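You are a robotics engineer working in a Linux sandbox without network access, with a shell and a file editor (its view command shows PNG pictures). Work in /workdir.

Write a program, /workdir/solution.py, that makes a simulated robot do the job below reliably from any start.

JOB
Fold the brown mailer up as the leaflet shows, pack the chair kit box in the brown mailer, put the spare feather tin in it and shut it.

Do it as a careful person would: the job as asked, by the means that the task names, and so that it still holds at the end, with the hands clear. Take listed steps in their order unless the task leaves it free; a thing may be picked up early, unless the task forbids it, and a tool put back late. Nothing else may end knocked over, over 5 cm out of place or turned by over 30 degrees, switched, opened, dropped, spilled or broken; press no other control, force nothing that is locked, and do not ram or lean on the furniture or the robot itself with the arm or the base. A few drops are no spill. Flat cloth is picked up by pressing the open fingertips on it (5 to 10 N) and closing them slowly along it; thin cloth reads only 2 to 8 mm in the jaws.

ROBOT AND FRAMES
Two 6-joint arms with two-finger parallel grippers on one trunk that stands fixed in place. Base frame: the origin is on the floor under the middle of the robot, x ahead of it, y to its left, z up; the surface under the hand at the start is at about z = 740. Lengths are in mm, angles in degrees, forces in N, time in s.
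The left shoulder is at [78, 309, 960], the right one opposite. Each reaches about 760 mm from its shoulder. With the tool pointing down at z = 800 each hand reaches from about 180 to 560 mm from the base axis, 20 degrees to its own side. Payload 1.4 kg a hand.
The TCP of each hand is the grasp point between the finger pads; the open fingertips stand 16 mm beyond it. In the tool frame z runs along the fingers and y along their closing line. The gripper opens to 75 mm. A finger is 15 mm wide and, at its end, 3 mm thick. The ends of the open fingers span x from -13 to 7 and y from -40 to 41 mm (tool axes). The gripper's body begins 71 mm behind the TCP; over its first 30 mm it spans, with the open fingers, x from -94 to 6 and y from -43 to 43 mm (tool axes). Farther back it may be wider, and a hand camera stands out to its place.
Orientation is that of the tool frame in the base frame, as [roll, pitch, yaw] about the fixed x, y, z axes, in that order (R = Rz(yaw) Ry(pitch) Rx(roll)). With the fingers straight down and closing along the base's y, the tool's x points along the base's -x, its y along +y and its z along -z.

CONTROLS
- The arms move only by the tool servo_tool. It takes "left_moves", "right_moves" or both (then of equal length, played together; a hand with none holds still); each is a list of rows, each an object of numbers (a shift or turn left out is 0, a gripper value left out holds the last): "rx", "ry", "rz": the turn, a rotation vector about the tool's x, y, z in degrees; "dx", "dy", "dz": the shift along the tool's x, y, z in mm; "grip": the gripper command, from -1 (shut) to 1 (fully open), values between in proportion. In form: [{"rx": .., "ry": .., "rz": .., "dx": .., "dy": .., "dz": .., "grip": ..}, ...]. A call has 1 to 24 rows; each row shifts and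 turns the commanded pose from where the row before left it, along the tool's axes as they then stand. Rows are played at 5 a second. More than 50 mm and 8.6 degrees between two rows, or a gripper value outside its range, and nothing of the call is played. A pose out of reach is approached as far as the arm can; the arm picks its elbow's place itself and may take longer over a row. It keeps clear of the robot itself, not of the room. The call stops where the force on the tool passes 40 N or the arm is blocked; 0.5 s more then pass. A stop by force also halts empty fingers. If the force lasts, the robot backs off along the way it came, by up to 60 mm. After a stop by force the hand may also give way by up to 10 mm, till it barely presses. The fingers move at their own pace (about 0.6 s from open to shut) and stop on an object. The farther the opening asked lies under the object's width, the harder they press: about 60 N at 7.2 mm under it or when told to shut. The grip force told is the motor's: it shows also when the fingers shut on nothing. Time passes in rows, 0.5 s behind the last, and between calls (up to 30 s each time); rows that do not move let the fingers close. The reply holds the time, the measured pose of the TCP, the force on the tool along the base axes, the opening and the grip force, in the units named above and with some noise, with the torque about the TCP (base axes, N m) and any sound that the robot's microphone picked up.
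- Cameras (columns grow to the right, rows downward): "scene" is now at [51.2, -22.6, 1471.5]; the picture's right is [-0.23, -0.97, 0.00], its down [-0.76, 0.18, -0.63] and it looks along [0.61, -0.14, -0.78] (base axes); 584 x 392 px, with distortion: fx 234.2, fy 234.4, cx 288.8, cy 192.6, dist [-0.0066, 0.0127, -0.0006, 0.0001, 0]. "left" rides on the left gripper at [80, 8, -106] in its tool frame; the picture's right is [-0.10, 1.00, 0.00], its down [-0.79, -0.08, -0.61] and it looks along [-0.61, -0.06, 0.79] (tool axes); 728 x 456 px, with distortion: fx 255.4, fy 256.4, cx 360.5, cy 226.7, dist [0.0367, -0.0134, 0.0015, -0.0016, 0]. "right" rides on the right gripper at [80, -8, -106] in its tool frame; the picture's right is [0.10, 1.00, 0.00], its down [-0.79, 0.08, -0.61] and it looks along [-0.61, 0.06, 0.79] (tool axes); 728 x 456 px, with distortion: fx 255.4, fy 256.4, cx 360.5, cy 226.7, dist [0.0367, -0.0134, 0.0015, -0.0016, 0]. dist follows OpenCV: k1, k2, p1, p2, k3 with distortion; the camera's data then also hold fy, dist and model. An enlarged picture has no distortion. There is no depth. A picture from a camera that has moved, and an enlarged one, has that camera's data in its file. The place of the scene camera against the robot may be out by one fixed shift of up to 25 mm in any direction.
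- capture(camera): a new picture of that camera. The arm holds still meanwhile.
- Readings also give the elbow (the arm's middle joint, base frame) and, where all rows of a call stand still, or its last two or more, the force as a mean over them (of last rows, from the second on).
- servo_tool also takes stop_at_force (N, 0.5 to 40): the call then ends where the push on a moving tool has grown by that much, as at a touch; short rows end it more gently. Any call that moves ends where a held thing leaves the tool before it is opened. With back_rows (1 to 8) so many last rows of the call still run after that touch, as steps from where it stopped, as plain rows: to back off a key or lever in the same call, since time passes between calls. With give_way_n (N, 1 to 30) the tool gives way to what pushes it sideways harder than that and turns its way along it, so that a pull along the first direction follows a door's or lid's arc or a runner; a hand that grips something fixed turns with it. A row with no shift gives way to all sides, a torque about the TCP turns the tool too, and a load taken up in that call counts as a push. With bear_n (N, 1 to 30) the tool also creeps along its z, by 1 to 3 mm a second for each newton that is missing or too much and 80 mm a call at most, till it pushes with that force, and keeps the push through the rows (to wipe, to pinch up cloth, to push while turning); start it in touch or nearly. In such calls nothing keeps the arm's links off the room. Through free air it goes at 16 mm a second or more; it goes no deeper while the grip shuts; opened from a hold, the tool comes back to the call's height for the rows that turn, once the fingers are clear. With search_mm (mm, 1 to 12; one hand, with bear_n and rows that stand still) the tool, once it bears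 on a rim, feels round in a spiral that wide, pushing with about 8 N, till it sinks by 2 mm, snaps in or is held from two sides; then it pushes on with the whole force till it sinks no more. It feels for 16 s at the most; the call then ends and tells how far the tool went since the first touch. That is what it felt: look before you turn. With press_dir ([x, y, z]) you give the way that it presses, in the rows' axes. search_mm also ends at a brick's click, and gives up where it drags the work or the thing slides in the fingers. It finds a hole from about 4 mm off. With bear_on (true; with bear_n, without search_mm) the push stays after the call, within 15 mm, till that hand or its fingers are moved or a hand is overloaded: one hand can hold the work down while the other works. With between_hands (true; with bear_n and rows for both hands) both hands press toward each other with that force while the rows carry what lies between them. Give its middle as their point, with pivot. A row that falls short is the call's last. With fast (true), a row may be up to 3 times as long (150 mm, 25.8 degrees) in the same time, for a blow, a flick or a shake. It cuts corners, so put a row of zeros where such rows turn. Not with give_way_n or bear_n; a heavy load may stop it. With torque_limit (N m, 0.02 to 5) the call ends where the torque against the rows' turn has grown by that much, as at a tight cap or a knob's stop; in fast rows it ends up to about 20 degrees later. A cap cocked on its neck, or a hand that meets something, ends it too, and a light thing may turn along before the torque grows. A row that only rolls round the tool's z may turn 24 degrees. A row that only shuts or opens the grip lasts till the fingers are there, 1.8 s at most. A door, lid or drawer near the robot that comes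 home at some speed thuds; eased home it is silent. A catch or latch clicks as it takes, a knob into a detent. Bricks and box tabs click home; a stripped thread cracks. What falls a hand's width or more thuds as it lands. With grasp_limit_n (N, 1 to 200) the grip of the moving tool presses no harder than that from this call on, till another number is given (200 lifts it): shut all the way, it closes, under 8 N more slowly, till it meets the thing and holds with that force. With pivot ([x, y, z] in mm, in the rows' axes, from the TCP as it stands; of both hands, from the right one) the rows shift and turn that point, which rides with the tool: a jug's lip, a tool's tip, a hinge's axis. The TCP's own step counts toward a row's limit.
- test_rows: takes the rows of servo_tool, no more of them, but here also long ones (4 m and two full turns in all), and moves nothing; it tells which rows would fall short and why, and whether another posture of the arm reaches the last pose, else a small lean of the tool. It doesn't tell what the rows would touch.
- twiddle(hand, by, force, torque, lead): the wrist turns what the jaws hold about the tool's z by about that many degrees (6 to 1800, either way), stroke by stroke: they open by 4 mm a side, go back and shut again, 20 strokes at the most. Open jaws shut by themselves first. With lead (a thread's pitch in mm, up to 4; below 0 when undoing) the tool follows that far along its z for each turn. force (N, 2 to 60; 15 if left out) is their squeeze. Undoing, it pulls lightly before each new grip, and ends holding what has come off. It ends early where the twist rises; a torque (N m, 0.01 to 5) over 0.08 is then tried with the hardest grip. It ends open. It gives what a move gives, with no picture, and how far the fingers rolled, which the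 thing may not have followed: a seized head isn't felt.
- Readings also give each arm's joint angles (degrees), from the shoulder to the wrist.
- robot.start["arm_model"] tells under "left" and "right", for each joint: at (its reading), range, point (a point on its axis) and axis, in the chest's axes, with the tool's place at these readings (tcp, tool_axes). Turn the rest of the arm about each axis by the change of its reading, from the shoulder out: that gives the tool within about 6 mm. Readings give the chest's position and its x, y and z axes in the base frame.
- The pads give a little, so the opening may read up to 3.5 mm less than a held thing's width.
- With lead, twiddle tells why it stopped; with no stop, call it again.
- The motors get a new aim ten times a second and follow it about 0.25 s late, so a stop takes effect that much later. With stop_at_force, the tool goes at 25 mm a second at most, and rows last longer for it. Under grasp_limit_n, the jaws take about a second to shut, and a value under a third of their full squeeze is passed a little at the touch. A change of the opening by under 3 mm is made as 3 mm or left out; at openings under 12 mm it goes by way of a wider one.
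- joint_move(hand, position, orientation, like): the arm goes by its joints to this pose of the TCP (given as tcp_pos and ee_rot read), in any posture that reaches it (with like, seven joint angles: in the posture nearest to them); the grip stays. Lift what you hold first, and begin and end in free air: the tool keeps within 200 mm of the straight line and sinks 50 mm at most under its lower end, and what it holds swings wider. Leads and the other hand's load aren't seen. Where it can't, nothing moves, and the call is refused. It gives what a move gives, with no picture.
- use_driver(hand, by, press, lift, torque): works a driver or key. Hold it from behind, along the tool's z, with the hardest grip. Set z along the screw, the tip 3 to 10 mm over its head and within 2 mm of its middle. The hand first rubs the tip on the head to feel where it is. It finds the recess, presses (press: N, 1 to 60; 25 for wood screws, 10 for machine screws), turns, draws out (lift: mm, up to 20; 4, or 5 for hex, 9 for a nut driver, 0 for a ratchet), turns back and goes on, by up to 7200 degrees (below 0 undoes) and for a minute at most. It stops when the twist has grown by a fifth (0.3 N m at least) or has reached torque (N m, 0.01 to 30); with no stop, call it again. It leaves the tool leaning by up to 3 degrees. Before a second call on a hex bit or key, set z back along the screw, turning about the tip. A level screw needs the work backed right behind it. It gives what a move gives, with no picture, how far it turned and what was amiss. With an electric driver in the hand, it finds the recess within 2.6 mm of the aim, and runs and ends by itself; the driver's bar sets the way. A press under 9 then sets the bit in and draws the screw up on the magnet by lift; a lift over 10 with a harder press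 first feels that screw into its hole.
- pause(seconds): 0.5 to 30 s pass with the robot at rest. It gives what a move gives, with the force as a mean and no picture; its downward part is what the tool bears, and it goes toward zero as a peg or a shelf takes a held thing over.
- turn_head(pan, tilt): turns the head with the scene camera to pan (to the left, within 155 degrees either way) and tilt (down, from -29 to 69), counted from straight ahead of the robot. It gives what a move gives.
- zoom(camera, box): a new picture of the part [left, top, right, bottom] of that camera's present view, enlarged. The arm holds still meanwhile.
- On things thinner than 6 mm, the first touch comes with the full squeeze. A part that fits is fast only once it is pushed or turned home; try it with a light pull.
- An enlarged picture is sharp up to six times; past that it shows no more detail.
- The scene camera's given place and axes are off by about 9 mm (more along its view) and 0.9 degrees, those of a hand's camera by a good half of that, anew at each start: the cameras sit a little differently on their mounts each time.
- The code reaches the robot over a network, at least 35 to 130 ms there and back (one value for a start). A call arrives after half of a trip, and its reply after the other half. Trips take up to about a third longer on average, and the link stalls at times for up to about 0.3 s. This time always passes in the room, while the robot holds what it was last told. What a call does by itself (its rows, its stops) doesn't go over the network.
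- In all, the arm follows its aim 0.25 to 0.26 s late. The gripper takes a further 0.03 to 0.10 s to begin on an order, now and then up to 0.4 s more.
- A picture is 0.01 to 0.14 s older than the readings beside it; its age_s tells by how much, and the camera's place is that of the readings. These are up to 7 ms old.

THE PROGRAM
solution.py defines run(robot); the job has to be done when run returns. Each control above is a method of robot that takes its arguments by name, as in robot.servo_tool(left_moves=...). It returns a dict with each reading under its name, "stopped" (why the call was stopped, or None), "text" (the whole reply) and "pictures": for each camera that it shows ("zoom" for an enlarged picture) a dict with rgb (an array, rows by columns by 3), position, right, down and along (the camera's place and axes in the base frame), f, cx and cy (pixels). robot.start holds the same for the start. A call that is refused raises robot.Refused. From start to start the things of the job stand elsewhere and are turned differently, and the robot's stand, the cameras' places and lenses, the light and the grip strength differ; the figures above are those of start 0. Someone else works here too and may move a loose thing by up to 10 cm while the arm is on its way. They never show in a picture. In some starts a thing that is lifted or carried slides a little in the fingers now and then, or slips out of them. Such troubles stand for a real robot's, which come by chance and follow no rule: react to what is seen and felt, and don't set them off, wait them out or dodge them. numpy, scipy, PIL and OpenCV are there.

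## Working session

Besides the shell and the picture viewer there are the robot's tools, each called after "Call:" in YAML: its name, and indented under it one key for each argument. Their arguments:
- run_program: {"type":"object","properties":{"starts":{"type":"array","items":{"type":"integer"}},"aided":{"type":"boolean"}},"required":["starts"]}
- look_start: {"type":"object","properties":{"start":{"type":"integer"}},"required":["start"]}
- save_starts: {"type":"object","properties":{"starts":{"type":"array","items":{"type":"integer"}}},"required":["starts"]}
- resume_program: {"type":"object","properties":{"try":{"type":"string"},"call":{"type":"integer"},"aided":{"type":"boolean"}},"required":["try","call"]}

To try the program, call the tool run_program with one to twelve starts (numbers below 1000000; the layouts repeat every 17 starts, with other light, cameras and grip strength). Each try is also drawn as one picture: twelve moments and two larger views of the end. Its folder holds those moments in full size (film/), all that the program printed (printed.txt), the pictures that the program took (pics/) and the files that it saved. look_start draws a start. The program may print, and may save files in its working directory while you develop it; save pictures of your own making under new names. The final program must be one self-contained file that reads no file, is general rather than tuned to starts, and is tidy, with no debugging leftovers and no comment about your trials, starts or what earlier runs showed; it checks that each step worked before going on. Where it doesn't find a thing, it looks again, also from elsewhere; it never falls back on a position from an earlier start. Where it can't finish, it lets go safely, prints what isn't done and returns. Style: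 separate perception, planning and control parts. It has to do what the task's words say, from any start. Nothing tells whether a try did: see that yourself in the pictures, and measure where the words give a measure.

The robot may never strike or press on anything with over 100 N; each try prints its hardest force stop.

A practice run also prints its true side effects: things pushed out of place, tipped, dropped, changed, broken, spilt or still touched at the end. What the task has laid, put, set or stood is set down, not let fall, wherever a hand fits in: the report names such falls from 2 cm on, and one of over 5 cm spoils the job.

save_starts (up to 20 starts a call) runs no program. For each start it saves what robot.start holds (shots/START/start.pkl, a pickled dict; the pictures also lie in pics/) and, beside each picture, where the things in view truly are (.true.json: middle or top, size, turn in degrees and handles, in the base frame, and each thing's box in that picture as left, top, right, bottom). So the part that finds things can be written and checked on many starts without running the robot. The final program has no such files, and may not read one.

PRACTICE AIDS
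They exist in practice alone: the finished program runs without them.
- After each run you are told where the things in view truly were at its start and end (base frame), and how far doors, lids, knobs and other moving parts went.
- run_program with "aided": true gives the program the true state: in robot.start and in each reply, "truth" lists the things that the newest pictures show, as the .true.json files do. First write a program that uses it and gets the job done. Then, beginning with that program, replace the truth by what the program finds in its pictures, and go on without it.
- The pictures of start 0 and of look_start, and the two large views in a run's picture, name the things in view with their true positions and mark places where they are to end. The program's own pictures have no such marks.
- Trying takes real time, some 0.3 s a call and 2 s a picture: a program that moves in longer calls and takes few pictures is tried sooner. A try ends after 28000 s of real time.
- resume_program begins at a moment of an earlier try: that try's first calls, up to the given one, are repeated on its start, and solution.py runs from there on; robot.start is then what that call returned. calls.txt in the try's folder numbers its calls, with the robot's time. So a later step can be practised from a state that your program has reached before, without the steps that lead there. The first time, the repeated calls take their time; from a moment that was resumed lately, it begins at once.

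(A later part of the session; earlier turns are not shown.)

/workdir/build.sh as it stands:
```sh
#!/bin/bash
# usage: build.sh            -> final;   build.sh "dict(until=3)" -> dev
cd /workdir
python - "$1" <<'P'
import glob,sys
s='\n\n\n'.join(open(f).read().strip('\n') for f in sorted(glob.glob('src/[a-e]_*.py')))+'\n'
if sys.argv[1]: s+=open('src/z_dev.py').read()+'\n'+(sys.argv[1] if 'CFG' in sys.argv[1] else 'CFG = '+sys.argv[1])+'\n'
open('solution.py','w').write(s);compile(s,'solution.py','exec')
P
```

```bash
cd /workdir; cat src/c_plan.py
```

```text
# ======================================================================================
# Planning: where the work fits, and the ways through free air
# ======================================================================================

AMPLE = 10
SIGHTINGS = 12
NEAR_BODY = 270
RADII = {'kit': norm(KIT_SIZE[:2]) / 2, 'tin': TIN_SIZE[0] / 2}
SPOT_SEARCH = (mesh(range(-70, 71, 14), range(-270, 141, 22), range(-21, 29, 7)),
               mesh(range(-9, 10, 3), range(-15, 16, 5), range(-4, 5, 2)))
PARKED = {hand: solve(hand, (vec(215, 520 * s, 1000), tool(55 * s, 0))) for hand, s in SIDE.items()}


class Room:
    """The table and the things on and around it that the hands and the mailer must keep off."""

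    def __init__(self, table, leaflet):
        self.table, self.leaflet, self.goods = table, leaflet, {}

    def gap(self, points, goods=()):
        """Distance from the leaflet with its stand, the wall behind the table, the clutter to its right, and these goods."""
        x, y, z = np.moveaxis(apply(inverse(on_table(self.leaflet)), points), -1, 0)
        beyond = np.stack([z * sind(30) - x * cosd(30), x - 215, np.abs(y) - 212, z - 260], -1)
        gaps = [norm(np.maximum(beyond, 0)) + np.minimum(beyond.max(-1), 0), self.table[0] + TABLE_SIZE[0] - points[..., 0],
                np.maximum(points[..., 1] - self.table[1] + 70, z - 15)]
        return np.min(gaps + [self.good_gap(name, points) for name in goods], 0)

    def good_gap(self, name, points):
        half = SIZES[name] / 2
        return box_gap(apply(inverse(on_table(self.goods[name])), points) - Z * half[2], half)

    def inside(self, points):
        """How far points lie inside the table's edges."""
        return -box_gap(points[..., :2] - self.table - TABLE_SIZE / 2, TABLE_SIZE / 2)


def joint_aim(calibration, key, place=WORLD):
    """The joint readings at a key, and the aim beyond them at which the soft arm gives the key's force."""
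    p, R = chain(place, key[:2])
    contact = TIP + Y * key.finger * (key.width / 2 + 1)
    q = calibration.joints_for((p - R @ contact, R))
    return q, pressing(calibration.hand, q, contact, turn(place[1], key.force))


def least(checks, count, floor=-12):
    """The least of several margins for each of count cases; hopeless cases are not examined further."""
    margin = np.full(count, float(AMPLE))
    for check in checks[::3] + checks[1::3] + checks[2::3]:
        alive = np.flatnonzero(margin > floor)
        if len(alive):
            margin[alive] = np.minimum(margin[alive], check(alive))
    return margin


class Planner:
    """Judges places and ways by their margin: the least of the gaps (mm) and of the joints' reserves (degrees)."""

    def __init__(self, calibrations, room):
        self.calibrations, self.room, self.best_spots, self.parked = calibrations, room, {}, set()
        self.slipped, self.body_room = Counter(), 4

    def shy_from_body(self):
        self.body_room, self.best_spots = min(self.body_room + 5, 19), {}

    def key_margin(self, hand, key, shape, spots, goods=(), beside=None):
        """The margin of one key with the mailer at each spot, while the other hand is at the key beside."""
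        place, calibration = on_table(spots), self.calibrations[hand]
        q, aim = joint_aim(calibration, key, place)
        points, radii = arm_shape(hand, calibration.posture(q), key.width)
        arm = points[:, -ARM_BALLS:]
        card = card_gap(stacked(panel_poses({**shape, **key.card})), apply(inverse(place), arm).reshape(-1, 3))
        margins = [joint_margin(q), joint_margin(aim) + 2, trunk_gap(hand, aim, key.width) - self.body_room,
                   (self.room.gap(points, goods) - radii).min(-1) - 12,
                   (np.minimum(card.reshape(len(spots), -1), arm[..., 2] - TABLE_Z) - radii[-ARM_BALLS:]).min(-1) + 2]
        if key.force[2] < -7 and key.p[2] < 10:
            margins.append(self.room.inside(chain(place, key[:2])[0]) - 6)
        if beside:
            other = self.calibrations[OTHER[hand]]
            others, sizes = arm_shape(OTHER[hand], other.posture(joint_aim(other, beside, place)[0]), beside.width)
            margins += [(norm(a[:, -ARM_BALLS:, None] - b[:, None, ::2]) - radii[-ARM_BALLS:, None] - sizes[::2]).min((1, 2)) - 15
                        for a, b in ((points, others), (others, points))]
        return np.min(margins, 0)

    def card_margin(self, shape, spots, goods=()):
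        place = on_table(spots)
        points = apply(place, card_points(shape))
        gap = np.minimum(self.room.gap(points, goods) - 8, plate_gap(points)).min(-1)
        return np.minimum(gap, self.room.inside(place[0]) - 25)

    def margin(self, stage, spots, goods=()):
        spots = np.atleast_2d(spots)
        work = [(OTHER[stage.hand], key, None) for key in stage.holds]
        work += [(stage.hand, key, stage.holds[-1] if stage.holds and i % 3 == 1 else None) for i, key in enumerate(stage.keys)]
        checks = [lambda i, job=job: self.key_margin(*job[:2], stage.shape, spots[i], goods, job[2]) for job in work]
        return least([lambda i: self.card_margin(stage.shape, spots[i], goods)] + checks, len(spots))

    def best_spot(self, stage):
        if id(stage) not in self.best_spots:
            best = stage.best
            for offsets in SPOT_SEARCH if self.margin(stage, best)[0] < AMPLE - 2 else ():
                spots = best + offsets
                best = spots[np.argmax(self.margin(stage, spots) - apart(spots, stage.best) / 45)]
            self.best_spots[id(stage)] = best
        return self.best_spots[id(stage)]

    def will_do(self, stage, now, best, lenience):
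        """Whether the mailer is nearly as well off where it is as at the best spot."""
        here, there = self.margin(stage, [now, best], self.parked & set(self.room.goods))
        return apart(now, stage.best) < apart(best, stage.best) + 28 + 6 * lenience and here > min(there, 8) - 3 - 2 * lenience

    def in_the_way(self, margin):
        """The goods that spoil a margin, which is given as a function of the goods that count."""
        return [name for name in self.room.goods if margin([name])[0] < min(margin([])[0], -4 if name in self.parked else 3)]

    def parking_places(self, name):
        """Free places for a good beside all that the left hand sweeps through in the stages."""
        calibration, radius = self.calibrations['left'], RADII[name]
        q = np.array([joint_aim(calibration, key, on_table(self.best_spot(stage)))[0]
                      for stage in STAGES.values() if stage.hand == 'left' for key in stage.keys])
        swept, radii = arm_shape('left', calibration.posture(q), 0)
        points = mesh(np.arange(NEAR_BODY - 35 + radius, 500, 20), range(200, 400, 20), [TABLE_Z])
        beside = np.maximum(norm(swept[..., :2] - points[:, None, None, :2]) - radius, 0)
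        gap = (np.hypot(beside, np.maximum(swept[..., 2] - TABLE_Z - SIZES[name][2], 0)) - radii).min((1, 2))
        others = self.room.gap(points + 10 * Z, [other for other in self.room.goods if other != name])
        points = points[(gap > 17) & (others > radius + 25) & (self.room.inside(points) > 40)]
        if not len(points):
            raise Trouble(f'there is no free place for the {name}')
        return points[np.argsort(np.abs(points[:, 0] - NEAR_BODY - 45))[:16]]

    def drag(self, shape, start, end):
        """The hand and the key that can best slide the flat blank between two spots."""
        spots = np.linspace(start, end, 7)
        return max(product(SIDE, DRAG_KEYS), key=lambda way: min(*self.key_margin(*way, shape, spots), AMPLE))

    def front_wall_place(self, now, enough):
        """A stance for the front wall, and where the flat blank has to be dragged for it.

        A tilted hand holds the card's edge less surely, and a way of pinching that has slipped is likely to slip again.
        """
        for spots in (now[None], now + mesh(range(-140, 141, 14), range(-140, 141, 20), [0])):
            best = -np.inf, None, None, None
            for stance in STANCES if len(spots) == 1 else [s for s in STANCES if abs(s.v) > 50]:
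                doubt = 7 * (abs(stance.tilt) > 15) + 3.5 * self.slipped[stance.manner]
                margin = self.margin(front_wall_stage(stance), spots) - min(doubt, 14)
                merit = margin - apart(spots, now) / 40 - abs(stance.tilt) / 8 + stance.lean / 2.5
                if merit.max() > best[0]:
                    best = merit.max(), stance, spots[merit.argmax()], margin[merit.argmax()]
            if best[3] > enough:
                break
        return best[1:3]

    def leg_margin(self, hand, keys, shape, starts, ends, goods=()):
        """The margin of moving the mailer straight between spots with a hand at these keys."""
        starts, ends = np.broadcast_arrays(np.atleast_2d(starts), ends)
        allowance = np.maximum(6 - self.card_margin(shape, starts, goods), 0)
        checks = []
        for t in np.linspace(0, 1, 7):
            spots = starts + (ends - starts) * t
            checks.append(lambda i, spots=spots, t=t: self.card_margin(shape, spots[i], goods) + allowance[i] * (1 - t) + 2)
            checks += [lambda i, spots=spots, key=key: self.key_margin(hand, key, shape, spots[i], goods) for key in keys]
        return least(checks, len(starts), -9)

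    def carries(self, clamps, shape, start, goal):
        """One or two legs (clamp, end spot) that take the mailer to the goal; the clamps come in order of preference."""
        def rate(starts, ends):
            margins = np.array([np.minimum(self.leg_margin(c.hand, [c.key, *clamp_approach(c, shape)], shape, starts, ends), 5)
                                - i / 20 for i, c in enumerate(clamps)])
            return margins.max(0), margins.argmax(0)
        (margin,), (choice,) = rate(start, goal)
        if margin > 1:
            return [(clamps[choice], goal)]
        vias = (start + goal) / 2 + mesh(range(-60, 61, 30), range(-100, 101, 40), np.linspace(-0.5, 0.5, 5) * (goal - start)[2])
        (first, a), (second, b) = rate(start, vias), rate(vias, goal)
        i = np.argmax(np.minimum(first, second) - (apart(vias, start) + apart(vias, goal)) / 200)
        if max(margin, min(first[i], second[i])) < -8:
            raise Trouble('no way was found to move the mailer')
        return [(clamps[a[i]], vias[i]), (clamps[b[i]], goal)] if min(first[i], second[i]) > margin else [(clamps[choice], goal)]

    def viewpoints(self, hand, mount, spot, random):
        """Widely differing joint angles from which a hand's camera sees the flat blank, in an order with short ways."""
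        n = 8000
        R = rot(Z, random.uniform(-180, 180, n)) @ rot(Y, 180 - random.uniform(0, 68, n)) @ rot(Z, random.uniform(-180, 180, n))
        along = turn(R, mount[1] @ (0, -sind(10), cosd(10)))
        target = apply(on_table(spot + (WORK_SPOT - spot) * [0.5, 0.5, 0]), random.uniform([-10, -90, 0], [120, 90, 0], (n, 3)))
        p = target - along * random.uniform(230, 390, (n, 1)) - R @ mount[0]
        q = self.calibrations[hand].joints_for((p, R))
        q = q[(along[:, 2] < -0.6) & (joint_margin(q) > 10) & (q[:, 2] < 150) & (p[:, 0] > 240) & (p[:, 2] < 1000)]
        points, radii = arm_shape(hand, self.calibrations[hand].posture(q), 75)
        clear = (np.minimum(self.room.gap(points) - 60, points[..., 2] - TABLE_Z - 85) - radii).min(-1)
        q = q[(clear > 0) & (trunk_gap(hand, q, 75) > 20) & ((points[..., 1] * SIDE[hand] - radii).min(-1) > -420)]
        if len(q) < 2 * SIGHTINGS:
            raise Trouble(f'the {hand} hand cannot look at the blank')
        chosen = [PARKED[hand]]
        for _ in range(SIGHTINGS + 6):
            chosen.append(q[norm((q[:, None] - chosen) * [1.5, 1.5, 1.5, 1, 1, 0.6]).min(1).argmax()])
        for i in range(1, SIGHTINGS):
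            chosen[i:SIGHTINGS + 1] = sorted(chosen[i:SIGHTINGS + 1], key=lambda q: np.abs(q - chosen[i - 1]).max())
        return chosen[1:]


class Space:
    """Free air as it is at one moment for one hand, between the room, the mailer and the other arm."""

    def __init__(self, planner, hand, spot, angles, other_arm, goods):
        self.hand, self.calibration, self.room, self.goods = hand, planner.calibrations[hand], planner.room, goods
        self.doubt = 0 if self.calibration.fitted else 35
        self.to_mailer, self.card, rim = inverse(on_table(spot)), stacked(panel_poses(angles)), card_points(angles)
        self.extent = rim.min(0) - 70, rim.max(0) + 70
        points, radii = other_arm
        self.other_hand, self.other_balls = cKDTree(points[radii == 0]), (points[radii > 0], radii[radii > 0])

    def clearance(self, q, width):
        points, radii = arm_shape(self.hand, self.calibration.posture(q), width, True)
        local = apply(self.to_mailer, points)
        gaps = np.minimum(self.room.gap(points) - 10, local[..., 2])
        near = ((local > self.extent[0]) & (local < self.extent[1])).all(-1)
        gaps[near] = np.minimum(gaps[near], card_gap(self.card, local[near]))
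        for name in self.goods:
            gaps = np.minimum(gaps, self.room.good_gap(name, points))
        some = (radii > 0) | (np.arange(len(radii)) % 4 == 0)
        other = np.minimum(self.other_hand.query(points[:, some], distance_upper_bound=110)[0],
                           (norm(points[:, some, None] - self.other_balls[0]) - self.other_balls[1]).min(-1))
        return np.min([(gaps - radii).min(-1) - self.doubt, (other - radii[some]).min(-1) - 18,
                       trunk_gap(self.hand, q, width) + 4], 0)

    def route(self, start, goal, width, random, need=16):
        """Joint angles to pass, in straight lines, from start to goal."""
        ends = np.array([start, goal])
        at_ends = self.clearance(ends, width)

        def free(a, b):
            samples = random.permutation(np.linspace(a, b, int(np.abs(a - b).max() / 2.5) + 3)[1:-1])
            for q in np.split(samples, [4, 14]):
                needs = np.minimum((at_ends - 2 + 0.3 * np.abs(q[:, None] - ends).max(-1)).min(-1), need)
                if len(q) and (self.clearance(q, width) < needs).any():
                    return False
            return True
        if free(start, goal):
            return [goal]
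        p, R = forward(self.hand, ends)[:2]
        vias = [q for lift in (60 * Z, -70 * R[:, :, 2], 140 * Z) for q in solve(self.hand, (p + lift, R))]
        vias += [start + (goal - start) * random.random() + random.normal(size=6) * (5 + i / 14) for i in range(600)]
        reached = [], []
        for via in vias:
            via = np.clip(via, JOINT_RANGE[:, 0] + 3, JOINT_RANGE[:, 1] - 3)
            if self.clearance(via[None], width)[0] < need:
                continue
            links = [free(end, via) for end in ends]
            if all(links):
                return [via, goal]
            for side in np.flatnonzero(links):
                reached[side].append(via)
                for partner in sorted(reached[1 - side], key=lambda q: norm(q - via))[:5]:
                    if free(via, partner):
                        return ([partner, via] if side else [via, partner]) + [goal]
        raise Trouble(f'no free way was found for the {self.hand} hand')

    def carry(self, name, start, yaw, opening, rise, ends):
        """The keys (in the world) that come down by rise, grasp a good and take it, low, along the best of these ends.

        An end is a list of points for the good and its azimuth at them, or None where any will do.
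        Near the robot's body the hand may lean away from it.
        """
        options, turns = [], range(0, 360, 180 if name == 'kit' else 30)
        for points, final in ends:
            low = np.linspace(start + 30 * Z, points[0], 8)
            low[1:-1, 0] = np.maximum(low[1:-1, 0], NEAR_BODY + np.interp(low[1:-1, 1], [100, 200], [-55, 35]))
            way, shares = [start, *low, *points[1:]], np.r_[0, np.linspace(0, 1, 8), np.ones(len(points) - 1)]
            for tilt, turned, lean in product((15, 0, 28), turns, (0, 7) if start[0] < NEAR_BODY + 50 else (0,)):
                azimuth = turned + (yaw if name == 'kit' else final or 0)
                for spin in (0, 40, -40) if final is None else wrap(final - azimuth) + np.array([0, 360, -360]):
                    keys = [grasp_key(point, azimuth + spin * t, tilt, lean * (1 - t)) for point, t in zip(way, shares)]
                    cost = abs(spin) / 60 + norm(np.diff(way, axis=0)).sum() / 150 + (tilt > 20) * 2 + lean / 2
                    options.append(([shifted(keys[0], rise)] + keys, cost))
        poses = [np.array([[key[i] for key in keys] for keys, cost in options]) for i in (0, 1)]
        q = self.calibration.joints_for((poses[0] - poses[1] @ TIP, poses[1]))
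        costs = np.array([cost for keys, cost in options]) + norm(np.maximum(16 - joint_margin(q), 0))
        best = np.inf, None
        for i in np.argsort(costs)[:120]:
            if costs[i] >= best[0]:
                break
            if min(*joint_margin(q[i]), *trunk_gap('left', q[i, :2], opening), *trunk_gap('left', q[i], RELEASE)) > 3:
                gaps = np.r_[self.clearance(q[i, :2], opening), self.clearance(q[i, 2:], RELEASE)]
                on_floor = poses[0][i, :, 2] < TABLE_Z + 20
                gaps = np.r_[gaps + 10 * on_floor, self.clearance((q[i, 2:-2] + q[i, 3:-1]) / 2, RELEASE)]
                if gaps.min() > 2:
                    best = min(best, (costs[i] + norm(np.maximum(16 - gaps, 0)), i))
        if best[1] is None:
            raise NoWay(f'no way was found to carry the {name}')
        return options[best[1]][0]
```

```bash
cd /workdir; ./build.sh; wc -l solution.py; awk 'length>130' solution.py | wc -l; python -m pyflakes solution.py 2>&1 | head; grep -n "open(\|pickle\|truth\|DEV\|CFG" solution.py | head; cp solution.py work/final_v130.py; sed -n 1,60p solution.py
```

```text
2324 solution.py
0
python3.13: No module named pyflakes
"""Folds a die-cut mailer, packs the kit box and the tin in it and shuts it.

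The file has five parts: models, perception, planning, control and the job itself.
Lengths are in mm, angles in degrees and forces in N. A pose is a pair (point, rotation matrix).
The mailer's frame lies under the middle of its base: u (x) runs towards the lid, v (y) to the left.
"""
import re
from collections import Counter, namedtuple
from contextlib import suppress
from functools import partial
from itertools import product

import cv2
import numpy as np
from scipy import ndimage
from scipy.optimize import least_squares
from scipy.spatial import ConvexHull, cKDTree
from scipy.spatial.transform import Rotation

# ======================================================================================
# Models: geometry, the arms and the mailer
# ======================================================================================

X, Y, Z = np.eye(3)
WORLD = np.zeros(3), np.eye(3)
TABLE_Z = 740.0
SIDE = {'left': 1, 'right': -1}
OTHER = {'left': 'right', 'right': 'left'}


class Trouble(Exception):
    """A step could not be done as planned."""


class TooNear(Trouble):
    """The robot would not go where it was told, because of its own body."""


class NoWay(Trouble):
    """A good cannot be carried from where it lies to where it should go."""


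def vec(*a):
    return np.array(a, float)


def sind(a):
    return np.sin(np.radians(a))


def cosd(a):
    return np.cos(np.radians(a))


def norm(v):
    return np.linalg.norm(v, axis=-1)


def wrap(a, period=360):
    return (a + period / 2) % period - period / 2
```

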